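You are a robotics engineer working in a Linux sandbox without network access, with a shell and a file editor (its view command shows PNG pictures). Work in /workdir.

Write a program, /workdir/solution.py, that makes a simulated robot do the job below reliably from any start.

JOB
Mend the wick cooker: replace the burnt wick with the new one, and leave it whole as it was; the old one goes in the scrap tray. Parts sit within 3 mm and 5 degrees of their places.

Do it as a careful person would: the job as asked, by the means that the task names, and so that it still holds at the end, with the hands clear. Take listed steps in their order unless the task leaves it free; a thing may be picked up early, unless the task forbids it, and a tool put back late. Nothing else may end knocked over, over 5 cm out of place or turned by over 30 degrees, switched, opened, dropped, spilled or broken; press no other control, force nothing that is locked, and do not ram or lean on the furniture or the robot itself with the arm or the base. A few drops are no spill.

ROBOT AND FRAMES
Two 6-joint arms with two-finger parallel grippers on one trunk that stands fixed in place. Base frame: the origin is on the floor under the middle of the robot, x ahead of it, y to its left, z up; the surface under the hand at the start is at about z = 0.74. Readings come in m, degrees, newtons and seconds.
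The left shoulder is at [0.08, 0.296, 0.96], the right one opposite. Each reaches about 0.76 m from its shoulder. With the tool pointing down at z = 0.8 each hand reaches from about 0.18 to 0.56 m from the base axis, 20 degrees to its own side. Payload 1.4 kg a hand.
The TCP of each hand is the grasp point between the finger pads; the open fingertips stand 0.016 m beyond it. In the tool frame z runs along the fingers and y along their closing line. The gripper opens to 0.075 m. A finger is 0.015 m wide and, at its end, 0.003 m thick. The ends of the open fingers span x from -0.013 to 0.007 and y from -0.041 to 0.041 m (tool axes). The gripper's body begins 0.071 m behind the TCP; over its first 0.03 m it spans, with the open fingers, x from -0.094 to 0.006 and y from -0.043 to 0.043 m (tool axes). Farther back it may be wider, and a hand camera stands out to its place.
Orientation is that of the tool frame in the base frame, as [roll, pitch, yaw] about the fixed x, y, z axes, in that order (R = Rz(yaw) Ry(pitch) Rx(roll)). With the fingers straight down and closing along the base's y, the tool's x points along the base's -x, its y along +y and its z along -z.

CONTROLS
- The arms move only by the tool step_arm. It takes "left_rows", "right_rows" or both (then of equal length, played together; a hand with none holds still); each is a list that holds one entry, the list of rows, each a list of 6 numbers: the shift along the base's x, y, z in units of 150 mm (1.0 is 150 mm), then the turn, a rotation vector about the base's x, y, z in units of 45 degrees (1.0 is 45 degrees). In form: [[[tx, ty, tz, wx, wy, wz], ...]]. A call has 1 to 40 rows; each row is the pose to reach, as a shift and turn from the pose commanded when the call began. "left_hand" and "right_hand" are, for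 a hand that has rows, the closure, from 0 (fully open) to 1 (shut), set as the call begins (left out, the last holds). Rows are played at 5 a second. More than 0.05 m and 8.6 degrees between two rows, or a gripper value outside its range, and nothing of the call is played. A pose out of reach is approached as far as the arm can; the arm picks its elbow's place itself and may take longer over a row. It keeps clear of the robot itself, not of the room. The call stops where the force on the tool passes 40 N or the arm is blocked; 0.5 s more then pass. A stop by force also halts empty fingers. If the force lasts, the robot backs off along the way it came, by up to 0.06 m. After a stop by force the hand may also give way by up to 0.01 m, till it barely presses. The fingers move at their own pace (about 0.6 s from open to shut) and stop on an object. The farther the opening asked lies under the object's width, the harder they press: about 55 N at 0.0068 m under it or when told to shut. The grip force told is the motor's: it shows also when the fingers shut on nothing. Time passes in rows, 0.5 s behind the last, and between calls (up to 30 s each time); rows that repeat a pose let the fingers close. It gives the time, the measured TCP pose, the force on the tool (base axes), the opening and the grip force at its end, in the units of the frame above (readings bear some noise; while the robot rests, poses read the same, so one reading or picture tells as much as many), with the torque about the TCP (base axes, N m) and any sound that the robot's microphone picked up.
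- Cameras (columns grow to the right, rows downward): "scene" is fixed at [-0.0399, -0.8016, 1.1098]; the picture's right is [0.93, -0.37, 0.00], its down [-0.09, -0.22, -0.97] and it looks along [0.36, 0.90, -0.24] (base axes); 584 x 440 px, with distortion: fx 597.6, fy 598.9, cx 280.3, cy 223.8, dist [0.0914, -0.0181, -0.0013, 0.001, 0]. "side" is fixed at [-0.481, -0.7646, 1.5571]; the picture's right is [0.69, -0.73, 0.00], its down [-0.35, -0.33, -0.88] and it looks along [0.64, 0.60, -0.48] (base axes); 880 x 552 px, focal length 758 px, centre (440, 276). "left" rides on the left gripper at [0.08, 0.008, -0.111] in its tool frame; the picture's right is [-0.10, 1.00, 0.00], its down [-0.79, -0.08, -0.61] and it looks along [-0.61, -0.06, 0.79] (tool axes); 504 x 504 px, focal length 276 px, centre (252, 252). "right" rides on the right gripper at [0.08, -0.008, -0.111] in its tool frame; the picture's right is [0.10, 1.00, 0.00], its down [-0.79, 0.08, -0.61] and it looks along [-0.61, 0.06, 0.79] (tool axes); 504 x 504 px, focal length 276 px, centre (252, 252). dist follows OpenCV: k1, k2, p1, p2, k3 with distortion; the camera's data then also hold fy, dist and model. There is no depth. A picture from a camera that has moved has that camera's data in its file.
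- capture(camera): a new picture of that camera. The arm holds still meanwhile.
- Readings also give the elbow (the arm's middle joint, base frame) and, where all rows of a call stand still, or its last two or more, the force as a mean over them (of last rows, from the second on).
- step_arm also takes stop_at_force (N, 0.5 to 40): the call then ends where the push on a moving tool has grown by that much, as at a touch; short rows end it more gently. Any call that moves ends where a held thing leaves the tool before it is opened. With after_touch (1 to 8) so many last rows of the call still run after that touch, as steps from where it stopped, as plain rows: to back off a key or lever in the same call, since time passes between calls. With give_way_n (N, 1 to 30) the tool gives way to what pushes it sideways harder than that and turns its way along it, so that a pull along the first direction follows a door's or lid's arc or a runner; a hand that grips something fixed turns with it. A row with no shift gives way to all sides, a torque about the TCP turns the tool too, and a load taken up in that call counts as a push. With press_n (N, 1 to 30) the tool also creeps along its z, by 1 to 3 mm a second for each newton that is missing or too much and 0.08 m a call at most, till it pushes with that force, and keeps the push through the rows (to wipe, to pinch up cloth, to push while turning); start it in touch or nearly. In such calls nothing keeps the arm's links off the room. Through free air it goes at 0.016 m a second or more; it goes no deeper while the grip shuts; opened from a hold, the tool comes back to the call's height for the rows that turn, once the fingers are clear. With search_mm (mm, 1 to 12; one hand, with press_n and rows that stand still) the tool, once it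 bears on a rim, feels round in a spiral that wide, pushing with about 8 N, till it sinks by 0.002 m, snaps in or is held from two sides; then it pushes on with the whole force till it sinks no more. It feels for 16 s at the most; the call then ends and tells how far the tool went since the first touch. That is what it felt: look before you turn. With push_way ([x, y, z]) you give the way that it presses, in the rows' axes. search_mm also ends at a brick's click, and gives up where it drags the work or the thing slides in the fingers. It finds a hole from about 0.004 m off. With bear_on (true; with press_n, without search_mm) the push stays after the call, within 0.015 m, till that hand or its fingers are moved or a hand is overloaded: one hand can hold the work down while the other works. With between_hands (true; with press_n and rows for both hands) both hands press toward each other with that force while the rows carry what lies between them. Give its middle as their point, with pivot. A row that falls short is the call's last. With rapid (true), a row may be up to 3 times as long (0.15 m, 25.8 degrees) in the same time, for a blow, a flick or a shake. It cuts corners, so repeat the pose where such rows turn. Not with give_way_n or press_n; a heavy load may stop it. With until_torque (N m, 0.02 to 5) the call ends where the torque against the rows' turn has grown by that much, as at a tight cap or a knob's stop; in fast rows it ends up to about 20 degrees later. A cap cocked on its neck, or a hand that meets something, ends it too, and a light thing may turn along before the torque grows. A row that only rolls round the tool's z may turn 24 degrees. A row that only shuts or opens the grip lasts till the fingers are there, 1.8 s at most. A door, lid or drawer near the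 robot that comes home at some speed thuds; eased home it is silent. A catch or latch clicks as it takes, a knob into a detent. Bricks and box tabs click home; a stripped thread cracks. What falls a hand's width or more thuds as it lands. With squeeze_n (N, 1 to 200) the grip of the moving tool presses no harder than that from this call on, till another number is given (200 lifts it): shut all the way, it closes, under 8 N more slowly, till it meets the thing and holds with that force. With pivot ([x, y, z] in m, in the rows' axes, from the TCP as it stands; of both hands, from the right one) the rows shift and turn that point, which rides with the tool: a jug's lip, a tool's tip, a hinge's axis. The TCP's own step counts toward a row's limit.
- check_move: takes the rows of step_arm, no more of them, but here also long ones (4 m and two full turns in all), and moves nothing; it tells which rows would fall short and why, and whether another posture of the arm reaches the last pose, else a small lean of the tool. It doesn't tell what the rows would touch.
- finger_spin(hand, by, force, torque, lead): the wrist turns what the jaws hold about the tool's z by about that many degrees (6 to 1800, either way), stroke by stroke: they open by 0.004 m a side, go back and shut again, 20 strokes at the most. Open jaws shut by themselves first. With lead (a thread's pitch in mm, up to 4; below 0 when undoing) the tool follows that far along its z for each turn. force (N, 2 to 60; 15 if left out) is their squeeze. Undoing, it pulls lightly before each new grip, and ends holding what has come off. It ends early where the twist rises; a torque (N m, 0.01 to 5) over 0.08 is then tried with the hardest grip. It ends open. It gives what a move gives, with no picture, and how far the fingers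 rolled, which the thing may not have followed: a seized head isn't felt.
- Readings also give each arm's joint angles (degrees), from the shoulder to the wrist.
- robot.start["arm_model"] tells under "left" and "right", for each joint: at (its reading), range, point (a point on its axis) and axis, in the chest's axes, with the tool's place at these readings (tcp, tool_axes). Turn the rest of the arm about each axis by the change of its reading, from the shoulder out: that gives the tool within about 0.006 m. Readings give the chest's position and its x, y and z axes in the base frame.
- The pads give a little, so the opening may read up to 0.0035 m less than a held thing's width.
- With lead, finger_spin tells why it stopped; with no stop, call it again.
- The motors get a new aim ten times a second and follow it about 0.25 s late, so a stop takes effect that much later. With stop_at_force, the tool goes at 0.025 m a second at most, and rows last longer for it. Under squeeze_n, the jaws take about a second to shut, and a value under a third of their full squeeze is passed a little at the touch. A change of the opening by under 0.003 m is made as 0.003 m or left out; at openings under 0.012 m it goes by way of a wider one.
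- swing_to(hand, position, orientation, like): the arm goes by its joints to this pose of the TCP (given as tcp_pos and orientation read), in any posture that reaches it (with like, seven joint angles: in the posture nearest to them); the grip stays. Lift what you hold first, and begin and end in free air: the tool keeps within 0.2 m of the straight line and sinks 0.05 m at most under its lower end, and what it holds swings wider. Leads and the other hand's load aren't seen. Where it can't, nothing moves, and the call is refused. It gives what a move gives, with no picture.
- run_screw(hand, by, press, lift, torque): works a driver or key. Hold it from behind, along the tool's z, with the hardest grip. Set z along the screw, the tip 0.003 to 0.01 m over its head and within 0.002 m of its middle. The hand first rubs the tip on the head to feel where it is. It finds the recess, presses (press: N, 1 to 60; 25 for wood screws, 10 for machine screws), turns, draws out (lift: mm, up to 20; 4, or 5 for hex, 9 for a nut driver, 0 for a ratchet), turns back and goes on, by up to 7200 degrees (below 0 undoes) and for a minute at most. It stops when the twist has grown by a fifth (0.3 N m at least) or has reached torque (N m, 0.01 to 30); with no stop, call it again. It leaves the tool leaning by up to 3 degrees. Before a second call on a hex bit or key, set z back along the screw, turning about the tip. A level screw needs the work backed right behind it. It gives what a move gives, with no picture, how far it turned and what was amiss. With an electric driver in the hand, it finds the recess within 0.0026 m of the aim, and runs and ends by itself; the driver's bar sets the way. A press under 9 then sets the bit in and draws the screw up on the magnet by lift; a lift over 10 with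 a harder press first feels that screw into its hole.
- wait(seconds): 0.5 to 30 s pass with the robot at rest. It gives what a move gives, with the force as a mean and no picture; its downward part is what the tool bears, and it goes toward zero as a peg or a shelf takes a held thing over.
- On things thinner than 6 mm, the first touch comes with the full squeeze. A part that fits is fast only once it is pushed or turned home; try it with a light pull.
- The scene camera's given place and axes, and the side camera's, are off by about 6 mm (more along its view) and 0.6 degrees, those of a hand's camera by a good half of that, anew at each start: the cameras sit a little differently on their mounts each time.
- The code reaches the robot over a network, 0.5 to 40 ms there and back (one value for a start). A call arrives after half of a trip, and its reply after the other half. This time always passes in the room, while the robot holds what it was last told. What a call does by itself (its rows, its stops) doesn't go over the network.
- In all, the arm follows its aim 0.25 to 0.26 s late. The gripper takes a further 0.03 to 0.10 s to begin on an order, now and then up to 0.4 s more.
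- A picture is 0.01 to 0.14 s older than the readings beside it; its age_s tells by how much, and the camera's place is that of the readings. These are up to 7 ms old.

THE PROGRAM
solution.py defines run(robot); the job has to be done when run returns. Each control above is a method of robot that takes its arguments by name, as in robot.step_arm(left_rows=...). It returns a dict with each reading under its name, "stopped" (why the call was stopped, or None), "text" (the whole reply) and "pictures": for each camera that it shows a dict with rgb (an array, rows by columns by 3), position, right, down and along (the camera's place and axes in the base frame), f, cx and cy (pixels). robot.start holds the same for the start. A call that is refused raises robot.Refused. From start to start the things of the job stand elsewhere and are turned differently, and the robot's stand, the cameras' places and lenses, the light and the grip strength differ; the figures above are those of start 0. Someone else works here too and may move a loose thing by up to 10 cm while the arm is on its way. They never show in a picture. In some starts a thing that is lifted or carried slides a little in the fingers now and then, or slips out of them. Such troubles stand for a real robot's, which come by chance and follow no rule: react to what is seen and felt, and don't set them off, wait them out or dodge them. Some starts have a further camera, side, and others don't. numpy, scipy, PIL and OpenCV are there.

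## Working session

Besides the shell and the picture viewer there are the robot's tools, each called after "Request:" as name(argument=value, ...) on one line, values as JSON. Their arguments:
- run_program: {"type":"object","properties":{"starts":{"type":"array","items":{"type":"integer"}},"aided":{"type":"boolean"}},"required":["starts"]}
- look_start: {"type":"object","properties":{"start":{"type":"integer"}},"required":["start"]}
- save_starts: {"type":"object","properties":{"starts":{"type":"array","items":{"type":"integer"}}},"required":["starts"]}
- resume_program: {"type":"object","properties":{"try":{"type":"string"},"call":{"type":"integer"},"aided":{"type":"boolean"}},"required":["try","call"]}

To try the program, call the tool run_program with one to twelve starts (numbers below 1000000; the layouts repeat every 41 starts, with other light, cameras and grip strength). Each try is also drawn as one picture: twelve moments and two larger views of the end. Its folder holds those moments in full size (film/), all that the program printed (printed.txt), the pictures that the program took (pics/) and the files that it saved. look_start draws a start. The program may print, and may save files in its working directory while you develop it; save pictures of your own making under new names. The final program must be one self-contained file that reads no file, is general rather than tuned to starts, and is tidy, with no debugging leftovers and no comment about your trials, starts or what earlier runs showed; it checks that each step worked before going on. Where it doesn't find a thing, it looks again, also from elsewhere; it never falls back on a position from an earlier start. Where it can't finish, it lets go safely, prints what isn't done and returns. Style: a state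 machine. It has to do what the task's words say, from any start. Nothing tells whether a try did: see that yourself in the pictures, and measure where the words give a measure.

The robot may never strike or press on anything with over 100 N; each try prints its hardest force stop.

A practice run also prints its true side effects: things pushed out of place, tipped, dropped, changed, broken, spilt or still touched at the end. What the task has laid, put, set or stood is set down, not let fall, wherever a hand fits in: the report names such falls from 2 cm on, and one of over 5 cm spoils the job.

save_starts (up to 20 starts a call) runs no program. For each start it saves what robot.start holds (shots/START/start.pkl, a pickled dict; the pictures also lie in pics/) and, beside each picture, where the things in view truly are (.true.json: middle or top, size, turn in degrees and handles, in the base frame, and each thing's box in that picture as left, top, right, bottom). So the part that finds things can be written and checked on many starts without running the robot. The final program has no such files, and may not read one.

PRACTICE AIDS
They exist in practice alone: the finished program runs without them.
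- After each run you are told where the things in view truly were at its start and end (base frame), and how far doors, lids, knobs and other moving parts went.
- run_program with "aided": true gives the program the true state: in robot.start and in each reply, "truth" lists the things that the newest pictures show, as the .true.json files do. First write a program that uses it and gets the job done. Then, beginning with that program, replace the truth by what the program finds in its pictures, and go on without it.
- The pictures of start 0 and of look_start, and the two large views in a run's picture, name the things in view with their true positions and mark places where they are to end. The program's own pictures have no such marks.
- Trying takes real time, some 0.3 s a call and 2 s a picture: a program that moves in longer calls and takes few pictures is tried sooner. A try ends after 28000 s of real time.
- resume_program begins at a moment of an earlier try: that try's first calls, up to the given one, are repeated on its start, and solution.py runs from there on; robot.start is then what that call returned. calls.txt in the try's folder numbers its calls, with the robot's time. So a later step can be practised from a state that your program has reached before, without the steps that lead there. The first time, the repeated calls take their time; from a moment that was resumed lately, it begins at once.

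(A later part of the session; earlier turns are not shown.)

```bash
cd /workdir && cat src/40_chain.py src/45_arm.py src/50_scene.py
```

```text
# ---------------------------------------------------------------- the arms

class Trouble(Exception):
    """A step didn't work."""


class Chain:
    """One arm's six joints, from the model that the robot reports."""

    def __init__(self, start, side):
        model = start["arm_model"][side]
        self.used = [i for i, (low, high) in enumerate(model["range"]) if high > low]
        chest = pose(start["chest position"], squared(start["chest axes"]).T)
        self.home = np.radians(np.array(model["at"])[self.used])
        self.limits = np.radians(np.array(model["range"])[self.used])
        self.points = apply(chest, np.array(model["point"])[self.used])
        self.axes = unit(np.array(model["axis"])[self.used] @ chest[:3, :3].T)
        self.tool = chest @ pose(model["tcp"], squared(model["tool_axes"]).T)

    def forward(self, q):
        """The tool's pose and the Jacobian."""
        R, t = np.eye(3), np.zeros(3)
        axes, points = np.empty((6, 3)), np.empty((6, 3))
        for i in range(6):
            axes[i], points[i] = R @ self.axes[i], R @ self.points[i] + t
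            R = R @ rot(self.axes[i] * (q[i] - self.home[i]))
            t = points[i] - R @ self.points[i]
        T = pose(t, R) @ self.tool
        return T, np.vstack([np.cross(axes, T[:3, 3] - points).T, axes.T])

    def solve(self, T, q):
        """Joint angles for the pose, sought from q, and by how much they miss it."""
        scale = np.array([1, 1, 1, 0.2, 0.2, 0.2])
        for _ in range(25):
            now, jacobian = self.forward(q)
            error = difference(T, now) * scale
            if np.abs(error).max() < 1e-5:
                break
            A = jacobian * scale[:, None]
            step = np.linalg.solve(A.T @ A + 2e-5 * np.eye(6), A.T @ error)
            q = np.clip(q + step * min(1.0, 0.5 / np.abs(step).max()), *self.limits.T)
        return q, float(np.linalg.norm(error))

    def refine(self, T, q):
        """Joint angles that agree best with both the rounded joint readings and the pose reading."""
        now, jacobian = self.forward(q)
        weight = np.array([1, 1, 1, 0.1, 0.1, 0.1])
        A = np.vstack([jacobian * weight[:, None], 0.1 * np.eye(6)])
        return q + np.linalg.lstsq(A, np.r_[difference(T, now) * weight, np.zeros(6)], rcond=None)[0]


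COARSE = spread(0.004, 0.005, 2, 3)
FINE = spread(0.0014, 0.002, 1.2, 1.5)
FINEST = spread(0.0007, 0.0025, 0.8, 0.6)


class Arm:
    """One arm with its hand and camera.

    Its joints read wrong by offsets that are learnt from pictures. They also sag and stick, so each command
    leads its joint by what the load and the friction take, and the last millimetres are made by short pulses."""

    PLAY = np.radians([0.45, 0.15, 1.15, 1.3, 1.1, 0.9])            # what friction takes from a moving joint
    PLAY_PER_LEVER = np.radians([0, 3.6, 0, 0, 0, 0])
    PLAY_PER_NEWTON = np.radians([0, 0.08, 0, 0, 0, 0])
    SAG_PER_LEVER = np.radians([0, 0.3, 1.05, 0, 0, 0])
    COMPLIANCE = 1 / np.array([80, 80, 80, 14, 10, 10])             # radians per N m
    BREAKAWAY = np.array([2.5, 1.58, 1.45, 1.2, 1.35, 1.45])        # the least pulse that moves a joint, in plays
    PULSE_GAIN = np.array([0.65, 0.8, 0.6, 0.42, 0.42, 0.5])
    PULSE_SCATTER = np.radians([0.09, 0.3, 0.24, 0.12, 0.05, 0.08])
    LONGEST_PULSE = np.radians(0.7)
    STILL = np.radians(0.12)
    LIMIT_MARGIN = np.radians([[5, 5], [5, 5], [24, 5], [5, 5], [8, 8], [5, 5]]) * [1, -1]

    def __init__(self, robot, side):
        self.robot, self.side = robot, side
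        self.chain = Chain(robot.start, side)
        self.offsets = np.zeros(6)
        self.doubt = np.diag(np.radians([1.0, 1.5, 1.5, 3.0, 2.0, 2.0]) ** 2)
        self.read(robot.start)
        self.aim, self.looked_from = self.reading, self.q
        self.stuck = np.zeros(6)
        self.mount = self.load = None

    def read(self, reply):
        side = self.side
        turn = Rotation.from_euler("xyz", reply[side + "_orientation"], degrees=True).as_matrix()
        angles = np.radians(np.array(reply[side + "_joint angles"])[self.chain.used])
        self.reading = self.chain.refine(pose(reply[side + "_tcp_pos"], turn), angles)
        self.opening = reply[side + "_opening"]
        self.calibrate(self.offsets)

    def calibrate(self, offsets):
        self.offsets, self.q = offsets, self.reading + offsets
        self.place, self.jacobian = self.chain.forward(self.q)

    def picture(self):
        picture = self.robot.capture(camera=self.side)["pictures"][self.side]
        if self.mount is None:
            axes = squared([picture[key] for key in ("right", "down", "along")]).T
            self.mount = inverse(self.chain.forward(self.reading)[0]) @ pose(picture["position"], axes)
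        drift = 0.001 + 0.008 * np.linalg.norm(self.q - self.looked_from)
        self.doubt = self.doubt + np.eye(6) * drift ** 2
        self.looked_from = self.q
        return picture

    def heading_to(self, point):
        return bearing(point - self.chain.points[0])

    def distance_to(self, point):
        return float(np.linalg.norm((point - self.chain.points[0])[:2]))

    def joints(self, target, near=None):
        """Joint angles for a pose of the tool, well within the limits, or None."""
        if near is None:
            near = np.radians([-self.heading_to(target[:3, 3]), 20, 85, 45, 90, 0])
        q, miss = self.chain.solve(target, near)
        low, high = (self.chain.limits + self.LIMIT_MARGIN).T
        free = (q >= np.minimum(low, self.q - 0.01)) & (q <= np.maximum(high, self.q + 0.01))
        return q if miss < 0.001 and free.all() else None

    def line(self, target, pace, start=None):
        """Joint angles along the straight way to the pose, or None where it can't be kept."""
        q = self.q if start is None else start
        begin = self.chain.forward(q)[0]
        step = difference(target, begin)
        n = int(max(np.linalg.norm(step[:3]), 0.25 * np.linalg.norm(step[3:])) / pace) + 1
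        path = []
        for k in range(n):
            q = self.joints(nudged(begin, step * (k + 1) / n), q)
            if q is None:
                return None
            path.append(q)
        return path

    def friction(self, q):
        """The lead that holds the arm and its load at q, and the further lead that keeps each joint moving."""
        tool, jacobian = self.chain.forward(q)
        sag, play = self.SAG_PER_LEVER * jacobian[2], self.PLAY + self.PLAY_PER_LEVER * np.abs(jacobian[2])
        if self.load:
            lift = self.load.weight * UP
            sag += self.COMPLIANCE * (np.r_[lift, np.cross(tool[:3, :3] @ self.load.local[:3, 3], lift)] @ jacobian)
            play += self.PLAY_PER_NEWTON * self.load.weight
        return sag, play

    def command(self, aims, **options):
        """Plays joint aims as rows."""
        joints, poses = [self.aim], [self.chain.forward(self.aim)[0]]
        for aim in aims:
            aim = np.clip(aim - self.offsets, *(self.chain.limits + [0.005, -0.005]).T)
            step = difference(self.chain.forward(aim)[0], poses[-1])
            n = int(max(np.linalg.norm(step[:3]) / 0.045, np.linalg.norm(step[3:]) / np.radians(7.8))) + 1
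            for q in np.linspace(joints[-1], aim, n + 1)[1:]:
                joints.append(q)
                poses.append(self.chain.forward(q)[0])
        for first in range(0, len(poses) - 1, 40):
            steps = [difference(T, poses[first]) for T in poses[first + 1:first + 41]]
            rows = [(step / np.repeat([0.15, np.pi / 4], 3)).tolist() for step in steps]
            reply = self.robot.step_arm(**{self.side + "_rows": [rows]}, **options)
            self.read(reply)
            self.aim = joints[first + len(rows)]
            if reply["stopped"] or "short" in reply["text"] or "commanded pose is now" in reply["text"]:
                self.aim = self.reading
                raise Trouble(f"the {self.side} arm {reply['stopped'] or 'fell short'}")

    def follow(self, path):
        """Runs along a list of joint angles and ends with the commands relaxed."""
        path = np.array([self.q, *path])
        ways = np.zeros_like(path)
        for joint in range(6):
            mark = 0
            for k in range(1, len(path)):
                change = path[k, joint] - path[mark, joint]
                if abs(change) > self.STILL:
                    ways[mark + 1:k + 1, joint], mark = np.sign(change), k
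            ways[mark + 1:, joint] = ways[mark, joint]
        ways[0] = 0.8 * ways[1]
        sags, plays = np.array([self.friction(q) for q in path]).swapaxes(0, 1)
        aims = list(path + sags + ways * plays)
        self.command(aims + [aims[-1], aims[-1], path[-1] + sags[-1]])

    def move(self, target, pace=0.01):
        path = self.line(target, pace)
        if path is None:
            raise Trouble(f"the {self.side} arm can't reach far enough")
        self.follow(path)

    def pulse(self, change):
        """Shifts the joints a little; where that is less than a stick-slip jump, by a brief command."""
        before, size = self.q, np.abs(change)
        sag, play = self.friction(before)
        way, brief = np.sign(change) * (size > np.radians(0.04)), size < self.LONGEST_PULSE
        lead = np.where(brief, self.BREAKAWAY * play + size / self.PULSE_GAIN, play + size) + self.stuck
        rest, push = before + sag, way * lead
        self.command([rest + push * ~brief] * (1 if brief.all() else 3) + [rest + push, rest + way * size / 2])
        idle = way * (self.q - before) < 0.3 * size
        self.stuck = np.where(way == 0, self.stuck, np.minimum(self.stuck + 0.2 * play, 0.8 * play) * idle)

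    def error(self, target, point=(0, 0, 0)):
        """The shift of a point of the tool, and the turn, that are missing to the pose."""
        return np.r_[apply(target, point) - apply(self.place, point), difference(target, self.place)[3:]]

    def miss(self, target, tolerance, point=(0, 0, 0)):
        """The largest of the errors, in tolerances."""
        return float(np.abs(self.error(target, point) / tolerance).max())

    def steer(self, target, tolerance, point=(0, 0, 0)):
        """One pulse toward the pose, by those joints that gain more than they scatter. False if none would."""
        moves, turns = self.jacobian[:3], self.jacobian[3:]
        effect = np.vstack([moves + np.cross(turns.T, self.place[:3, :3] @ point).T, turns]) / tolerance[:, None]
        error = self.error(target, point) / tolerance
        scatter = (np.linalg.norm(effect, axis=0) * self.PULSE_SCATTER) ** 2

        def option(used):
            change = np.linalg.lstsq(effect * used, error, rcond=None)[0] * used
            return np.sum((error - effect @ change) ** 2) + scatter @ used, change

        change = min(map(option, itertools.product((0, 1), repeat=6)), key=lambda pair: pair[0])[1]
        if change.any():
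            self.pulse(change * min(1, 0.04 / np.abs(change).max()))
        return change.any()

    def settle(self, target, tolerance, point=(0, 0, 0)):
        """Brings the tool, and above all the given point of it, to the pose."""
        if self.miss(target, COARSE, point) > 2:
            self.move(target, 0.008)
        for _ in range(8):
            if self.miss(target, tolerance, point) < 1 or not self.steer(target, tolerance, point):
                break

    def grip(self, opening, force=200, rows=5):
        closure = float(np.clip(1 - opening / OPEN, 0, 1))
        rest = self.q + self.friction(self.q)[0]
        self.command([rest] * rows, **{self.side + "_hand": closure}, squeeze_n=force)



# ---------------------------------------------------------------- what is where

GOOD_MATCH, FAIR_MATCH, FOUND_MATCH = 0.6, 0.45, 0.52
STANDING = spread(0.02, 0.0003, 0.1, 15)
STEADY = spread(0.005, 0.0003, 0.1, 2)
SEATED = spread(0.003, 0.003, 2, 10)
HELD = spread(0.008, 0.006, 4, 10)
FALLEN = spread(0.012, 0.012, 10, 15)


class TableMap:
    """The parts of the table that some picture has shown bare."""

    CELL = 0.005
    CORNER = np.array([0.05, -0.8])

    def __init__(self):
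        x, y = np.meshgrid(np.arange(170), np.arange(320), indexing="ij")
        self.points = np.dstack([np.dstack([x, y]) * self.CELL + self.CORNER, np.full(x.shape, TABLE)])
        self.bare = np.zeros(x.shape, bool)
        self.barred = np.zeros(x.shape, bool)

    def within(self, centre, radius):
        return np.linalg.norm(self.points[..., :2] - centre[:2], axis=-1) < radius

    def add(self, view, cooker):
        """Takes in those table-like stretches of the picture that reach the cooker or what is known to be table."""
        pixels = view.project(self.points).round().astype(int)
        inside = view.inside(pixels) & (np.linalg.norm(self.points - view.eye, axis=-1) < 0.75)
        labels = view.patches[pixels[..., 1] * inside, pixels[..., 0] * inside] * inside
        known = self.bare | self.within(cooker.place[:3, 3], 0.15)
        for label in np.unique(labels[known & (labels > 0)]):
            patch = labels == label
            if (patch & known).sum() > max(60, 0.04 * patch.sum()):
                self.bare |= patch

    def room(self, also_free=()):
        """For each cell, the distance to the nearest one that may be taken or beyond the table."""
        free = self.bare & ~self.barred
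        for thing in also_free:
            free = free | self.within(thing.place[:3, 3], thing.radius + 0.03)
        return cv2.distanceTransform(np.pad(free, 1).astype(np.uint8), cv2.DIST_L2, 5)[1:-1, 1:-1] * self.CELL

    def tops(self, thing, reach):
        """For each cell, how high the thing rises over the table within reach of it."""
        points, tops = apply(thing.place, thing.shape.cloud), np.zeros(self.bare.shape, np.float32)
        np.maximum.at(tops, self.cells(points), points[:, 2] - TABLE)
        return cv2.dilate(tops, cv2.getStructuringElement(cv2.MORPH_ELLIPSE, (1 + 2 * round(reach / self.CELL),) * 2))

    def cells(self, points):
        index = np.round((points[..., :2] - self.CORNER) / self.CELL).astype(int)
        return tuple(np.clip(index, 0, np.array(self.bare.shape) - 1).T)


class Scene:
    """The things of the job, and the ways to find them in pictures."""

    def __init__(self):
        self.cooker = Thing("cooker", cooker_shape(), is_green, ring_points(0.07, DECK + 0.0001))
        self.tray = Thing("scrap tray", tray_shape(), is_red, ring_points(0.055, TRAY_FLOOR + 0.0001))
        self.support = Part("pan support", support_shape(), is_dark, ring_points(0.074, 0.0059), 120,
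                            body=SUPPORT_RING, weight=3.0, pad=0.017, width=0.0064, opening=0.04, force=200,
                            seat=LEG_TOP, entry=PIN_TOP, clear=0.18)
        self.chimney = Part("chimney", chimney_shape(), is_brass, ring_points(0.003, 0.0991, 6), 120,
                            body=CHIMNEY_TUBE, weight=1.4, pad=0.091, width=0.015, opening=0.03, force=200,
                            seat=DECK, entry=COLLAR_TOP, clear=0.133)
        self.burnt, self.fresh = (Part(name, wick_shape(), colour, ring_points(0.0255, 0.0501), 0,
                                       body=WICK_TUBE, weight=0.4, pad=0.029, width=0.055, opening=OPEN, force=30,
                                       seat=DECK, entry=TUBE_TOP, clear=0.127)
                                  for name, colour in (("burnt wick", is_dark), ("new wick", is_pale)))
        self.parts = [self.support, self.chimney, self.burnt, self.fresh]
        self.things = [self.cooker, self.tray, *self.parts]
        for part in (self.support, self.chimney, self.burnt):
            part.parent, part.local = self.cooker, pose(part.seat * UP)
        self.table = TableMap()

    def look(self, arm):
        return View(arm.picture(), arm, self.things)

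    def standing(self):
        """The things whose places are known and that no hand holds."""
        return [thing for thing in self.things if thing.known and not isinstance(thing.parent, Arm)]

    def home(self, part):
        return self.tray if part is self.burnt else self.cooker

    def is_home(self, part):
        """Whether the part is where the job wants it at the end."""
        if part.parent is not self.home(part):
            return False
        if part is self.burnt:
            return not part.fallen
        turned = wrap(turn_of(part.local), part.period) if part.period else 0
        offset = np.linalg.norm((part.local[:3, 3] - part.seat * UP) / [0.005, 0.005, 0.003])
        return offset < 1 and max(tilt_of(part.local), abs(turned)) < 4

    @staticmethod
    def freedoms(thing):
        """How far the thing and what carries it may be from where they are believed to be."""
        return {link: FALLEN if link.fallen else STANDING if link.parent is None else SEATED
                for link in thing.lineage()[::-1]}

    def bearer(self, part, place):
        """What a part at this place rests on: the tray, the cooker, or None for the table."""
        middle = apply(place, part.shape.cloud.mean(axis=0))
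        if self.tray.known and (np.abs(apply(inverse(self.tray.place), middle))[:2] < TRAY_SIZE[:2] / 2).all():
            return self.tray
        if self.cooker.known and np.linalg.norm((middle - self.cooker.place[:3, 3])[:2]) < 0.1:
            return self.cooker
        return None

    # ---- measuring

    @staticmethod
    def measure_mount(view):
        """How well the fingers in the picture matched, and where the camera sits on its hand by them."""
        arm = view.arm
        fingers = Thing("fingers", finger_edges(arm.opening, arm.side, inverse(arm.mount)))
        fingers.parent, fingers.local = arm, arm.mount
        view.things, view.hand = [fingers], None
        starts = [arm.mount @ pose([x, y, 0]) for x, y in itertools.product((-0.004, 0, 0.004), repeat=2)]
        fit = max((Fit(view, {fingers: spread(0.004, 0.004, 0.35, 0.35)}, MIDDLING, {fingers: start})
                   for start in starts), key=lambda fit: fit.quality)
        return fit.quality, arm.mount @ inverse(fit.locals[fingers]) @ arm.mount

    def accept_best(self, fits, least=FAIR_MATCH):
        """Takes the best of the fits that match well enough.

        Only its spokes tell how the chimney is turned, and only its stripe which end of a fallen wick is up."""
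        best = max((fit for fit in fits if fit.quality >= least), key=lambda fit: fit.merit, default=None)
        if best is None:
            return False
        for part in best.free:
            if part is self.chimney:
                spun = (best.varied(part, pose(rotation=rot_z(turn))) for turn in (-24, -16, -8, 8, 16, 24))
                best = max(best, *spun, key=lambda fit: fit.merit)
            elif part.fallen and not part.period:
                flipped = best.varied(part, part.end_for_end)
                best = flipped if flipped.score > best.score + 0.03 else best
        best.accept()
        return True

    def overlap(self, part, place, shape=None):
        """How deep the part would be in the table or in another thing at this place; below 0 if it would float."""
        shape = shape or part.shape
        gaps = [gap(shape, place, other.shape, other.place) for other in self.standing() if other is not part]
        return -min([apply(place, shape.cloud)[:, 2].min() - TABLE, *gaps])

    def refit(self, view, free):
        """Measures standing things that should be about where they are believed to be."""
        fits = [Fit(view, free, schedule).polished() for schedule in (NARROW, WIDE)]
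        if max(fit.quality for fit in fits) < GOOD_MATCH:
            best = max(fits, key=lambda fit: fit.score)
            worst = min(free, key=best.matches.get)
            steps = np.diag(free[worst] * np.repeat([0.7, 2], 3))[:6 if worst.period else 5]
            for step in np.vstack([steps, -steps]):
                if np.abs(step[:3]).max() > 0.002 or np.abs(step[3:]).max() > 0.03:
                    fits.append(Fit(view, free, WIDE[1:], {worst: worst.relative(nudged(worst.place, step))}).polished())
        return self.accept_best(fits)

    def refit_load(self, view):
        """Measures the part in the hand, which may have slid down or swung between the fingers."""
        arm, part = view.arm, view.arm.load
        fits = [Fit(view, {part: HELD}, NARROW).polished()]
        if fits[0].quality < GOOD_MATCH:
            for drop, swung in itertools.product(np.arange(-0.016, 0.025, 0.008), (0, -12, 12)):
                hand = nudged(arm.place, np.r_[-drop * UP, np.radians(swung) * arm.place[:3, 1]])
                fit = Fit(view, {part: HELD}, WIDE[1:], {part: part.relative(hand @ part.local)}).polished()
                if self.overlap(part, fit.places[part]) < 0.005:
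                    fits.append(fit)
        return self.accept_best(fits)

    # ---- finding

    def find_cooker(self, view):
        cooker = self.cooker
        free = {cooker: spread(0.04, 0.0003, 0.1, 20)}
        fits = [Fit(view, free, WIDE[:1] + WIDE, {cooker: guess @ pose(rotation=rot_z(turn))})
                for guess in colour_guesses(view, cooker, 0.095, 0.05) for turn in range(0, 120, 20)]
        if not self.accept_best(fit for fit in fits if fit.shown > 0.7 and fit.score > FAIR_MATCH and not fit.miscoloured):
            return False
        choices = [cooker.local @ pose(rotation=rot_z(turn)) for turn in (0, 120, 240)]
        cooker.local = max(choices, key=lambda choice: self.knob_match(view, choice))
        return True

    def knob_match(self, view, place):
        """How well one of the three turns that the legs allow puts the knob and the filler cap."""
        if self.cooker.last_seen is not None:
            return -abs(turn_of(inverse(self.cooker.last_seen) @ place))
        brass = np.vstack([ring_points(0.006, 0.0641, 6) + polar(0.0682, 31),
                           ring_points(0.007, 0, 6)[:, [0, 2, 1]] + [0, -0.107, 0.0623]])
        self.cooker.local = place
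        colours = view.sample(view.project(apply(place, brass)))
        return view.match(self.cooker) + 0.05 * is_brass(colours, view.white).mean()

    def find_tray(self, view):
        tray = self.tray
        fits = [Fit(view, {tray: STANDING}, WIDE, {tray: guess @ pose(rotation=rot_z(turn))})
                for guess in colour_guesses(view, tray, 0.068, 0.028) for turn in range(0, 180, 30)]
        return self.accept_best(fit for fit in fits if fit.shown > 0.7 and not fit.miscoloured)

    def drop_guesses(self, part):
        """Where the part would be if it had fallen straight down from where it was last seen."""
        last = part.last_seen
        guesses = [shifted(last, -drop * UP) for drop in (0, 0.012, 0.024) if last[2, 3] - drop > TABLE]
        upright = rot_z(turn_of(last))
        if self.bearer(part, last) is self.cooker:
            return guesses + [pose(apply(self.cooker.place, (part.seat + lift) * UP), upright) for lift in (0, 0.012)]
        return guesses + [pose([*last[:2, 3], TABLE], upright)]

    def guesses(self, view, part, radius):
        """Guesses in batches, each with its freedom: under where the part was, upright, lying, propped on the cooker."""
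        lost = part.last_seen is not None
        centre = part.last_seen[:3, 3] if lost else TABLE_MIDDLE

        def batch(rests, around, reach, count):
            places = outline_guesses(view, part.body, rests, around, reach, 6 * count)
            places = [place for place in places if self.overlap(part, place, part.body) < 0.015][:count]
            if part is self.support:
                return [place @ pose(rotation=rot_z(turn)) for place in places for turn in range(0, 120, 15)]
            ends = [place @ end for place in places for end in (np.eye(4), part.end_for_end)]
            return [place for place in ends if place[2, 2] > -0.7 or lost and not part.period]

        if lost:
            yield self.drop_guesses(part), FALLEN
        yield batch(part.rests([0]), centre, radius, 4), STANDING
        if lost and part is not self.support:
            yield batch(part.rests([90]), centre, radius, 6), FALLEN
        if lost and self.cooker.known and view.shown(self.cooker) > 0.5:
            rests = part.rests(np.linspace(0, 90, 10 if part is self.support else 7), np.arange(0, PIN_TOP, 0.0275))
            yield batch(rests, self.cooker.place[:3, 3], 0.12, 6), FALLEN

    def find_part(self, view, part, radius):
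        """Looks for the part within the radius of where it was last seen. It has to rest on something."""
        if part.last_seen is not None and self.cooker.known and view.shown(self.cooker) > 0.5:
            self.refit(view, {self.cooker: STEADY})
        found = []
        for guesses, freedom in self.guesses(view, part, radius):
            fits = [Fit(view, {part: freedom}, WIDE[1:], {part: guess}).polished() for guess in guesses]
            found += [fit for fit in fits if fit.quality > FAIR_MATCH and fit.shown > 0.5 and not fit.miscoloured
                      and -0.008 < self.overlap(part, fit.places[part]) < 0.006]
            if any(fit.quality > GOOD_MATCH + 0.05 for fit in found):
                break
        if not self.accept_best(found, FOUND_MATCH):
            return False
        place = part.place
        if part.period and part.last_seen is not None:
            turned = turn_of(inverse(part.last_seen) @ place)
            place = place @ pose(rotation=rot_z(wrap(turned, part.period) - turned))
        part.put(place, self.bearer(part, place))
        part.fallen |= part.parent is not None or tilt_of(place) > 0.5 or abs(place[2, 3] - TABLE) > 0.001
        return True

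    def find(self, view, thing, radius=0.9):
        if thing is self.cooker:
            return self.find_cooker(view)
        if thing is self.tray:
            return self.find_tray(view)
        return self.find_part(view, thing, radius)
```

```bash
cd /workdir && cat src/60_plan.py
```

```text
# ---------------------------------------------------------------- planning

Goal = collections.namedtuple("Goal", "cost parent place pitch")    # pitch: 0 upright, 90 lying, None just as placed
Plan = collections.namedtuple("Plan", "cost arm grasp parent place")

LEANS = (20, 25, 15, 30, 10, 35, 40, 45, 50)
SWINGS = (0, 20, -20, 40, -40, 60, -60, 80, -80)
HOVER = 0.055           # the hand waits this far above a grasp
MARGIN = 0.018          # the room kept when crossing
HEADROOM = 0.026        # the room kept under a load
CRUISE = TABLE + 0.21   # the empty hand crosses the table no lower


class Planner:
    """Chooses arms, grasps, spots and ways that are within reach and clear of everything known."""

    def __init__(self, scene, arms):
        self.scene, self.arms = scene, arms
        self.camera, self.trunk = camera_shape(), trunk_shape()

    def clearance(self, tool, opening, load=None, ignore=None):
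        movers = [(hand_shape(round(opening, 3)), tool), (self.camera, tool)]
        if load:
            movers.append((load.shape, tool @ load.local))
        fixed = [(thing.shape, thing.place) for thing in self.scene.standing() if thing is not ignore]
        return min(min(apply(place, shape.cloud)[:, 2].min() - TABLE - 0.003,
                       *(gap(shape, place, *other) for other in fixed + [(self.trunk, np.eye(4))]))
                   for shape, place in movers)

    # ---- grasps and spots

    def effort(self, arm, part, place, grasp, on_cooker):
        """The cost of pinching the part at this place and of rising from there; infinite where it can't be done."""
        tool, rise = place @ grasp, max(HOVER, part.clear - part.seat) + 0.005 if on_cooker else HOVER
        low = arm.joints(tool) if arm.distance_to(tool[:3, 3]) < 0.7 else None
        high = None if low is None else arm.joints(shifted(tool, rise * UP), low)
        if high is None:
            return np.inf
        elbow = np.degrees(min(low[2], high[2]))
        way = [shifted(tool, z * UP) for z in (0, 0.01, rise / 2, rise)]
        rooms = [self.clearance(step, part.opening, ignore=part) for step in way]
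        if elbow < 36 or min(rooms) < 0.003 or any(gap(hand_shape(part.opening), step, part.shape, place) < 0 for step in way):
            return np.inf
        cost = (max(55 - elbow, 0) / 14) ** 2 + (max(0.016 - min(rooms[1:]), 0) / 0.006) ** 2
        if on_cooker and part is not self.scene.support:
            behind = heading_of(tool) + 180 - turn_of(self.scene.cooker.place)
            cost += max(1 - min(abs(wrap(behind - leg)) for leg in LEG_ANGLES) / 30, 0)
        return cost

    @staticmethod
    def slant(tool):
        """The cost of the hand's attitude: it works best leaning a little forward and closing level."""
        lean, roll = lean_of(tool), 90 - angle_between(tool[:3, 1], UP)
        if not -52 < lean < 72 or abs(roll) > 55:
            return np.inf
        return max(((lean - 20) / 10) ** 2 * (lean > 20), (20 - lean) / 10) / 2 + (roll / 12) ** 2

    def grasps(self, arm, part):
        """Ways to pinch the part, each with its cost."""
        if part.parent is arm:
            return [(0.0, inverse(part.local))]
        ahead = arm.heading_to(part.place[:3, 3])
        if part is self.scene.support:
            ways = [(bar + back, along) for bar in BAR_ANGLES for back, along in ((0, 0.022), (180, -0.026))]
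        elif part.tipped:
            ways = [(bearing(part.place[2, :3]) + turn, 0.0) for turn in range(0, 360, 15)]
        else:
            ways = [(ahead - turn_of(part.place) + swing, 0.0) for swing in SWINGS]
        grasps = []
        for (heading, along), lean in itertools.product(ways, range(-180, 180, 5) if part.tipped else LEANS):
            grasp = part.grasp(heading, lean, along)
            swing = wrap(heading_of(part.place @ grasp) - ahead)
            if abs(swing) < (125 if part.tipped else 79):
                grasps.append((self.slant(part.place @ grasp) + (swing / 35) ** 2, grasp))
        return [(cost, grasp) for cost, grasp in grasps if cost < np.inf]

    def placings(self, arm, part, grasp, goal):
        """The ways to put the part at the goal with this grasp, each with its cost."""
        rest = goal.place
        if goal.pitch:
            lying = rot(np.radians(goal.pitch) * unit(grasp[:3, 1] * [1, 1, 0]))
            rest = pose(rest[:3, 3] + part.radius * UP - lying[:, 2] * part.top / 2, lying)
        cost = goal.cost + self.slant(rest @ grasp)
        ahead = wrap(arm.heading_to(goal.place[:3, 3]) - heading_of(rest @ grasp))
        if cost == np.inf:
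            return []
        if goal.pitch is None:
            return [(cost + (ahead / 35) ** 2, rest)]
        return [(cost + (swing / 35) ** 2, goal.place @ pose(rotation=rot_z(ahead + swing)) @ inverse(goal.place) @ rest)
                for swing in (SWINGS[-2:] if goal.pitch else SWINGS)]

    def choose(self, part, goals):
        """The cheapest way for one arm to bring the part to one of the goals, or None."""
        efforts, best = {}, None

        def effort(arm, place, grasp, parent):
            key = arm.side, ((place @ grasp).round(3) + 0.0).tobytes(), (place[:3, 2].round(2) + 0.0).tobytes()
            if key not in efforts:
                efforts[key] = self.effort(arm, part, place, grasp, parent is self.scene.cooker)
            return efforts[key]

        arms = [part.parent] if isinstance(part.parent, Arm) else self.arms
        for first, arm, grasp in sorted(((cost, arm, grasp) for arm in arms for cost, grasp in self.grasps(arm, part)),
                                        key=lambda option: option[0]):
            options = sorted(((cost, goal.parent, place) for goal in goals(arm)
                              for cost, place in self.placings(arm, part, grasp, goal)), key=lambda option: option[0])
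            for k, (cost, parent, place) in enumerate(options):
                if k == 0 and part.parent is not arm and (best is None or first + cost < best.cost):
                    first += effort(arm, part.place, grasp, part.parent)
                if first + cost >= (best.cost if best else np.inf):
                    break
                cost += first + effort(arm, place, grasp, parent)
                if cost < (best.cost if best else np.inf):
                    best = Plan(cost, arm, grasp, parent, place)
        return best

    def plan(self, part, home, in_stages=True):
        """How to bring the part to its home or, with none, aside; where home is out of easy reach, a stage toward it."""
        if home is None:
            return self.choose(part, self.table_spots(part)) or self.lay_across(part)
        goals = self.tray_spots() if home is self.scene.tray else self.seats(part)
        plan = self.choose(part, lambda arm: goals)
        if plan is None or in_stages and plan.cost > 4.5:
            stage = self.choose(part, self.table_spots(part, home.place[:3, 3]))
            onward = stage and np.linalg.norm((stage.place - part.place)[:2, 3]) > 0.05
            if stage and (plan is None or onward and stage.cost + 2 < plan.cost):
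                return stage
        return plan

    def lay_across(self, part):
        """How to lay a tipped part where the next grasp can stand it up: in the open, across the arm's reach."""
        if part.tipped and part is not self.scene.support:
            return self.choose(part, self.table_spots(part, pitches=(90, -90), wanted=0.12))
        return None

    def seats(self, part):
        """The part's place on the cooker, turned as it was if at all possible."""
        cooker = self.scene.cooker
        return [Goal(12.0 * (turn > 0), cooker, cooker.place @ pose(part.seat * UP, rot_z(turn)), None if part.period else 0)
                for turn in range(0, 360, part.period or 360)]

    def tray_spots(self):
        tray = self.scene.tray
        return [Goal((x / 0.02) ** 2 + (y / 0.01) ** 2, tray, tray.place @ pose([x, y, TRAY_FLOOR]), 0)
                for x in (-0.025, 0, 0.025) for y in (-0.01, 0, 0.01)]

    def table_spots(self, part, onward=None, pitches=(0,), wanted=0.05):
        """Free spots of the table: out of the way, or handy for bringing the part on to the given point."""
        scene = self.scene
        points = scene.table.points[::3, ::3].reshape(-1, 3)
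        room = scene.table.room()[::3, ::3].ravel() + 0.008
        for thing in scene.standing():
            if thing is not part:
                room = np.minimum(room, np.linalg.norm((points - thing.place[:3, 3])[:, :2], axis=1) - thing.radius)
        points, room = points[room > part.radius + 0.018], room[room > part.radius + 0.018] - part.radius

        def away(centre):
            return np.linalg.norm((points - centre)[:, :2], axis=1)

        def strain(distance):
            return (np.maximum(distance - 0.49, 0) / 0.05) ** 2 + (np.maximum(0.33 - distance, 0) / 0.04) ** 2

        cost = (2.5 * np.maximum(1 - room / wanted, 0)) ** 2 + away(part.place[:3, 3]) / 0.15
        if onward is None:
            for thing in (scene.tray, scene.fresh):
                if thing.known and thing.parent is None and thing is not part:
                    cost += (np.maximum(0.22 + part.radius - away(thing.place[:3, 3]), 0) / 0.05) ** 2
        else:
            cost += np.min([strain(np.maximum(away(arm.chain.points[0]), arm.distance_to(onward) + 0.03))
                            for arm in self.arms], axis=0)

        @functools.cache
        def goals(arm):
            total = cost + strain(away(arm.chain.points[0]))
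            spots = best_apart([(-total[k], pose(points[k])) for k in np.argsort(total)[:150]], 8, 0.035)
            return [Goal(total[away(spot[:3, 3]).argmin()], None, spot, pitch) for spot in spots for pitch in pitches]

        return goals

    # ---- ways

    def outlook(self, arm, point, swing=0):
        """A pose of the tool from which its camera has the point well in view, or None."""
        heading = arm.heading_to(point) + swing
        for lean, distance in itertools.product((10, 20, 30, 0, 40), (0.3, 0.36, 0.42, 0.48)):
            turn = tool_rotation(heading, lean)
            eye = point - distance * tool_rotation(heading, lean + 20)[:, 2]
            tool = pose(eye - turn @ arm.mount[:3, 3], turn)
            fits = tool[2, 3] > CRUISE and arm.distance_to(tool[:3, 3]) > 0.2 and arm.joints(tool) is not None
            if fits and self.clearance(tool, arm.opening, arm.load) > 0.025:
                return tool
        return None

    def outlooks(self, point):
        """Arms and poses from which to look at the point, the nearer arm first."""
        looks = ((arm, self.outlook(arm, point, swing)) for swing in (0, 45, -45)
                 for arm in sorted(self.arms, key=lambda arm: arm.distance_to(point)))
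        return ((arm, tool) for arm, tool in looks if tool is not None)

    def raised(self, arm, tool, height, near):
        """Joint angles for the pose lifted to the height, and drawn in as far as reach demands."""
        inward = -polar(1, arm.heading_to(tool[:3, 3]))
        for pull in np.arange(0, 0.25, 0.02):
            q = arm.joints(shifted(tool, max(height - tool[2, 3], 0) * UP + pull * inward), near)
            if q is not None:
                return q
        return None

    def route(self, arm, target):
        """A safe way to the pose, as joint angles for a rise, a crossing and a descent; or None."""
        end = arm.joints(target)
        if end is None:
            return None
        ends = [min(self.clearance(tool, arm.opening, arm.load) - 0.003, MARGIN) for tool in (arm.place, target)]
        for margin in (MARGIN, MARGIN / 2):

            def safe(q):
                tool = arm.chain.forward(q)[0]
                needed = min(margin, *(room + 0.3 * np.linalg.norm((tool - stop)[:2, 3])
                                       for room, stop in zip(ends, (arm.place, target))))
                return self.clearance(tool, arm.opening, arm.load) >= needed

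            for crossing in self.low_crossings(arm, target, safe) if arm.load else self.high_crossings(arm, target, end):
                pace = 0.015 if arm.load else 0.03
                legs = [arm.line(arm.chain.forward(crossing[0])[0], pace), crossing, arm.line(target, pace, crossing[-1])]
                if all(leg and all(map(safe, leg)) for leg in legs):
                    starts = [arm.q, crossing[0], crossing[-1]]
                    return [leg for leg, start in zip(legs, starts) if np.abs(leg[-1] - start).max() > 0.003]
        return None

    def high_crossings(self, arm, target, end):
        """Level ways for the empty hand, the lowest first."""
        lowest = min(arm.place[2, 3], target[2, 3])
        if np.linalg.norm((target - arm.place)[:2, 3]) > 0.06:
            lowest = max(lowest, CRUISE)
        for height in np.arange(lowest, max(lowest, 1.04) + 0.001, 0.01):
            a, b = self.raised(arm, arm.place, height, arm.q), self.raised(arm, target, height, end)
            if a is not None and b is not None:
                yield np.linspace(a, b, 2 + int(np.abs(b - a).max() / 0.075))

    def skyline(self, load):
        """For each cell of the table, how high the load's underside has to be when it passes there."""
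        scene = self.scene
        heights = np.where(scene.table.room([load, *scene.standing()]) < load.radius / 2, 0.16, 0.035)
        for thing in scene.standing():
            reach = load.radius + (0.014 if scene.cooker in thing.lineage() else 0.04)
            heights = np.maximum(heights, scene.table.tops(thing, reach) + HEADROOM)
        return heights

    def low_crossings(self, arm, target, safe):
        """Ways, straight or round one corner, that keep the load close over what lies under it; the lowest first."""
        load, skyline = arm.load, self.skyline(arm.load)
        start, end = load.place, target @ load.local
        a, b, turn = start[:3, 3], end[:3, 3], difference(end, start)[3:]

        def track(corner):
            marks = np.cumsum([0, np.linalg.norm((corner - a)[:2]), np.linalg.norm((b - corner)[:2])]) + [0, 1e-6, 2e-6]
            steps = np.linspace(0, marks[-1], 2 + int(max(marks[-1], 0.15 * np.linalg.norm(turn)) / 0.012))
            points = np.transpose([np.interp(steps, marks, values) for values in zip(a, corner, b)])
            points[:, 2] = TABLE + skyline[self.scene.table.cells(points)]
            return points

        def exposure(points):
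            points = np.vstack([a, points, b])
            return np.linalg.norm(np.diff(points, axis=0), axis=1) @ ((points[1:, 2] + points[:-1, 2]) / 2 - TABLE + 0.04)

        straight = track((a + b) / 2)
        corners = table_grid(0.025, (a + b) / 2, np.linalg.norm(b - a) / 2 + 0.08)
        bent = best_apart([(-exposure(track(corner)), pose(corner)) for corner in corners
                           if 0.26 < arm.distance_to(corner) < max(0.52, arm.distance_to(a), arm.distance_to(b))], 5, 0.04)
        for points in sorted([straight, *(track(corner[:3, 3]) for corner in bent)], key=exposure):
            turns = [rot(share * turn) @ start[:3, :3] for share in np.linspace(0, 1, len(points))]
            crossing = self.skim(arm, points, turns, safe)
            if crossing:
                yield crossing

    def skim(self, arm, points, turns, safe):
        """Joint angles that take the load's underside along the points, or as much higher as the hand needs; or None."""
        tools, heights, q = [], [], arm.q
        for point, turn in zip(points, turns):
            tools.append(pose(point - (arm.load.shape.cloud @ turn[2]).min() * UP, turn) @ inverse(arm.load.local))
            for height in tools[-1][2, 3] + np.arange(0, 0.15, 0.01):
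                q = self.raised(arm, tools[-1], height, q)
                if q is None:
                    return None
                if safe(q):
                    break
            heights.append(height)
        path = []
        for tool, height in zip(tools, maximum_filter1d(heights, 3)):
            q = self.raised(arm, tool, height, path[-1] if path else arm.q)
            leg = q is not None and (arm.line(arm.chain.forward(q)[0], 0.015, path[-1]) if path else [q])
            if not leg:
                return None
            path += leg
        return path
```

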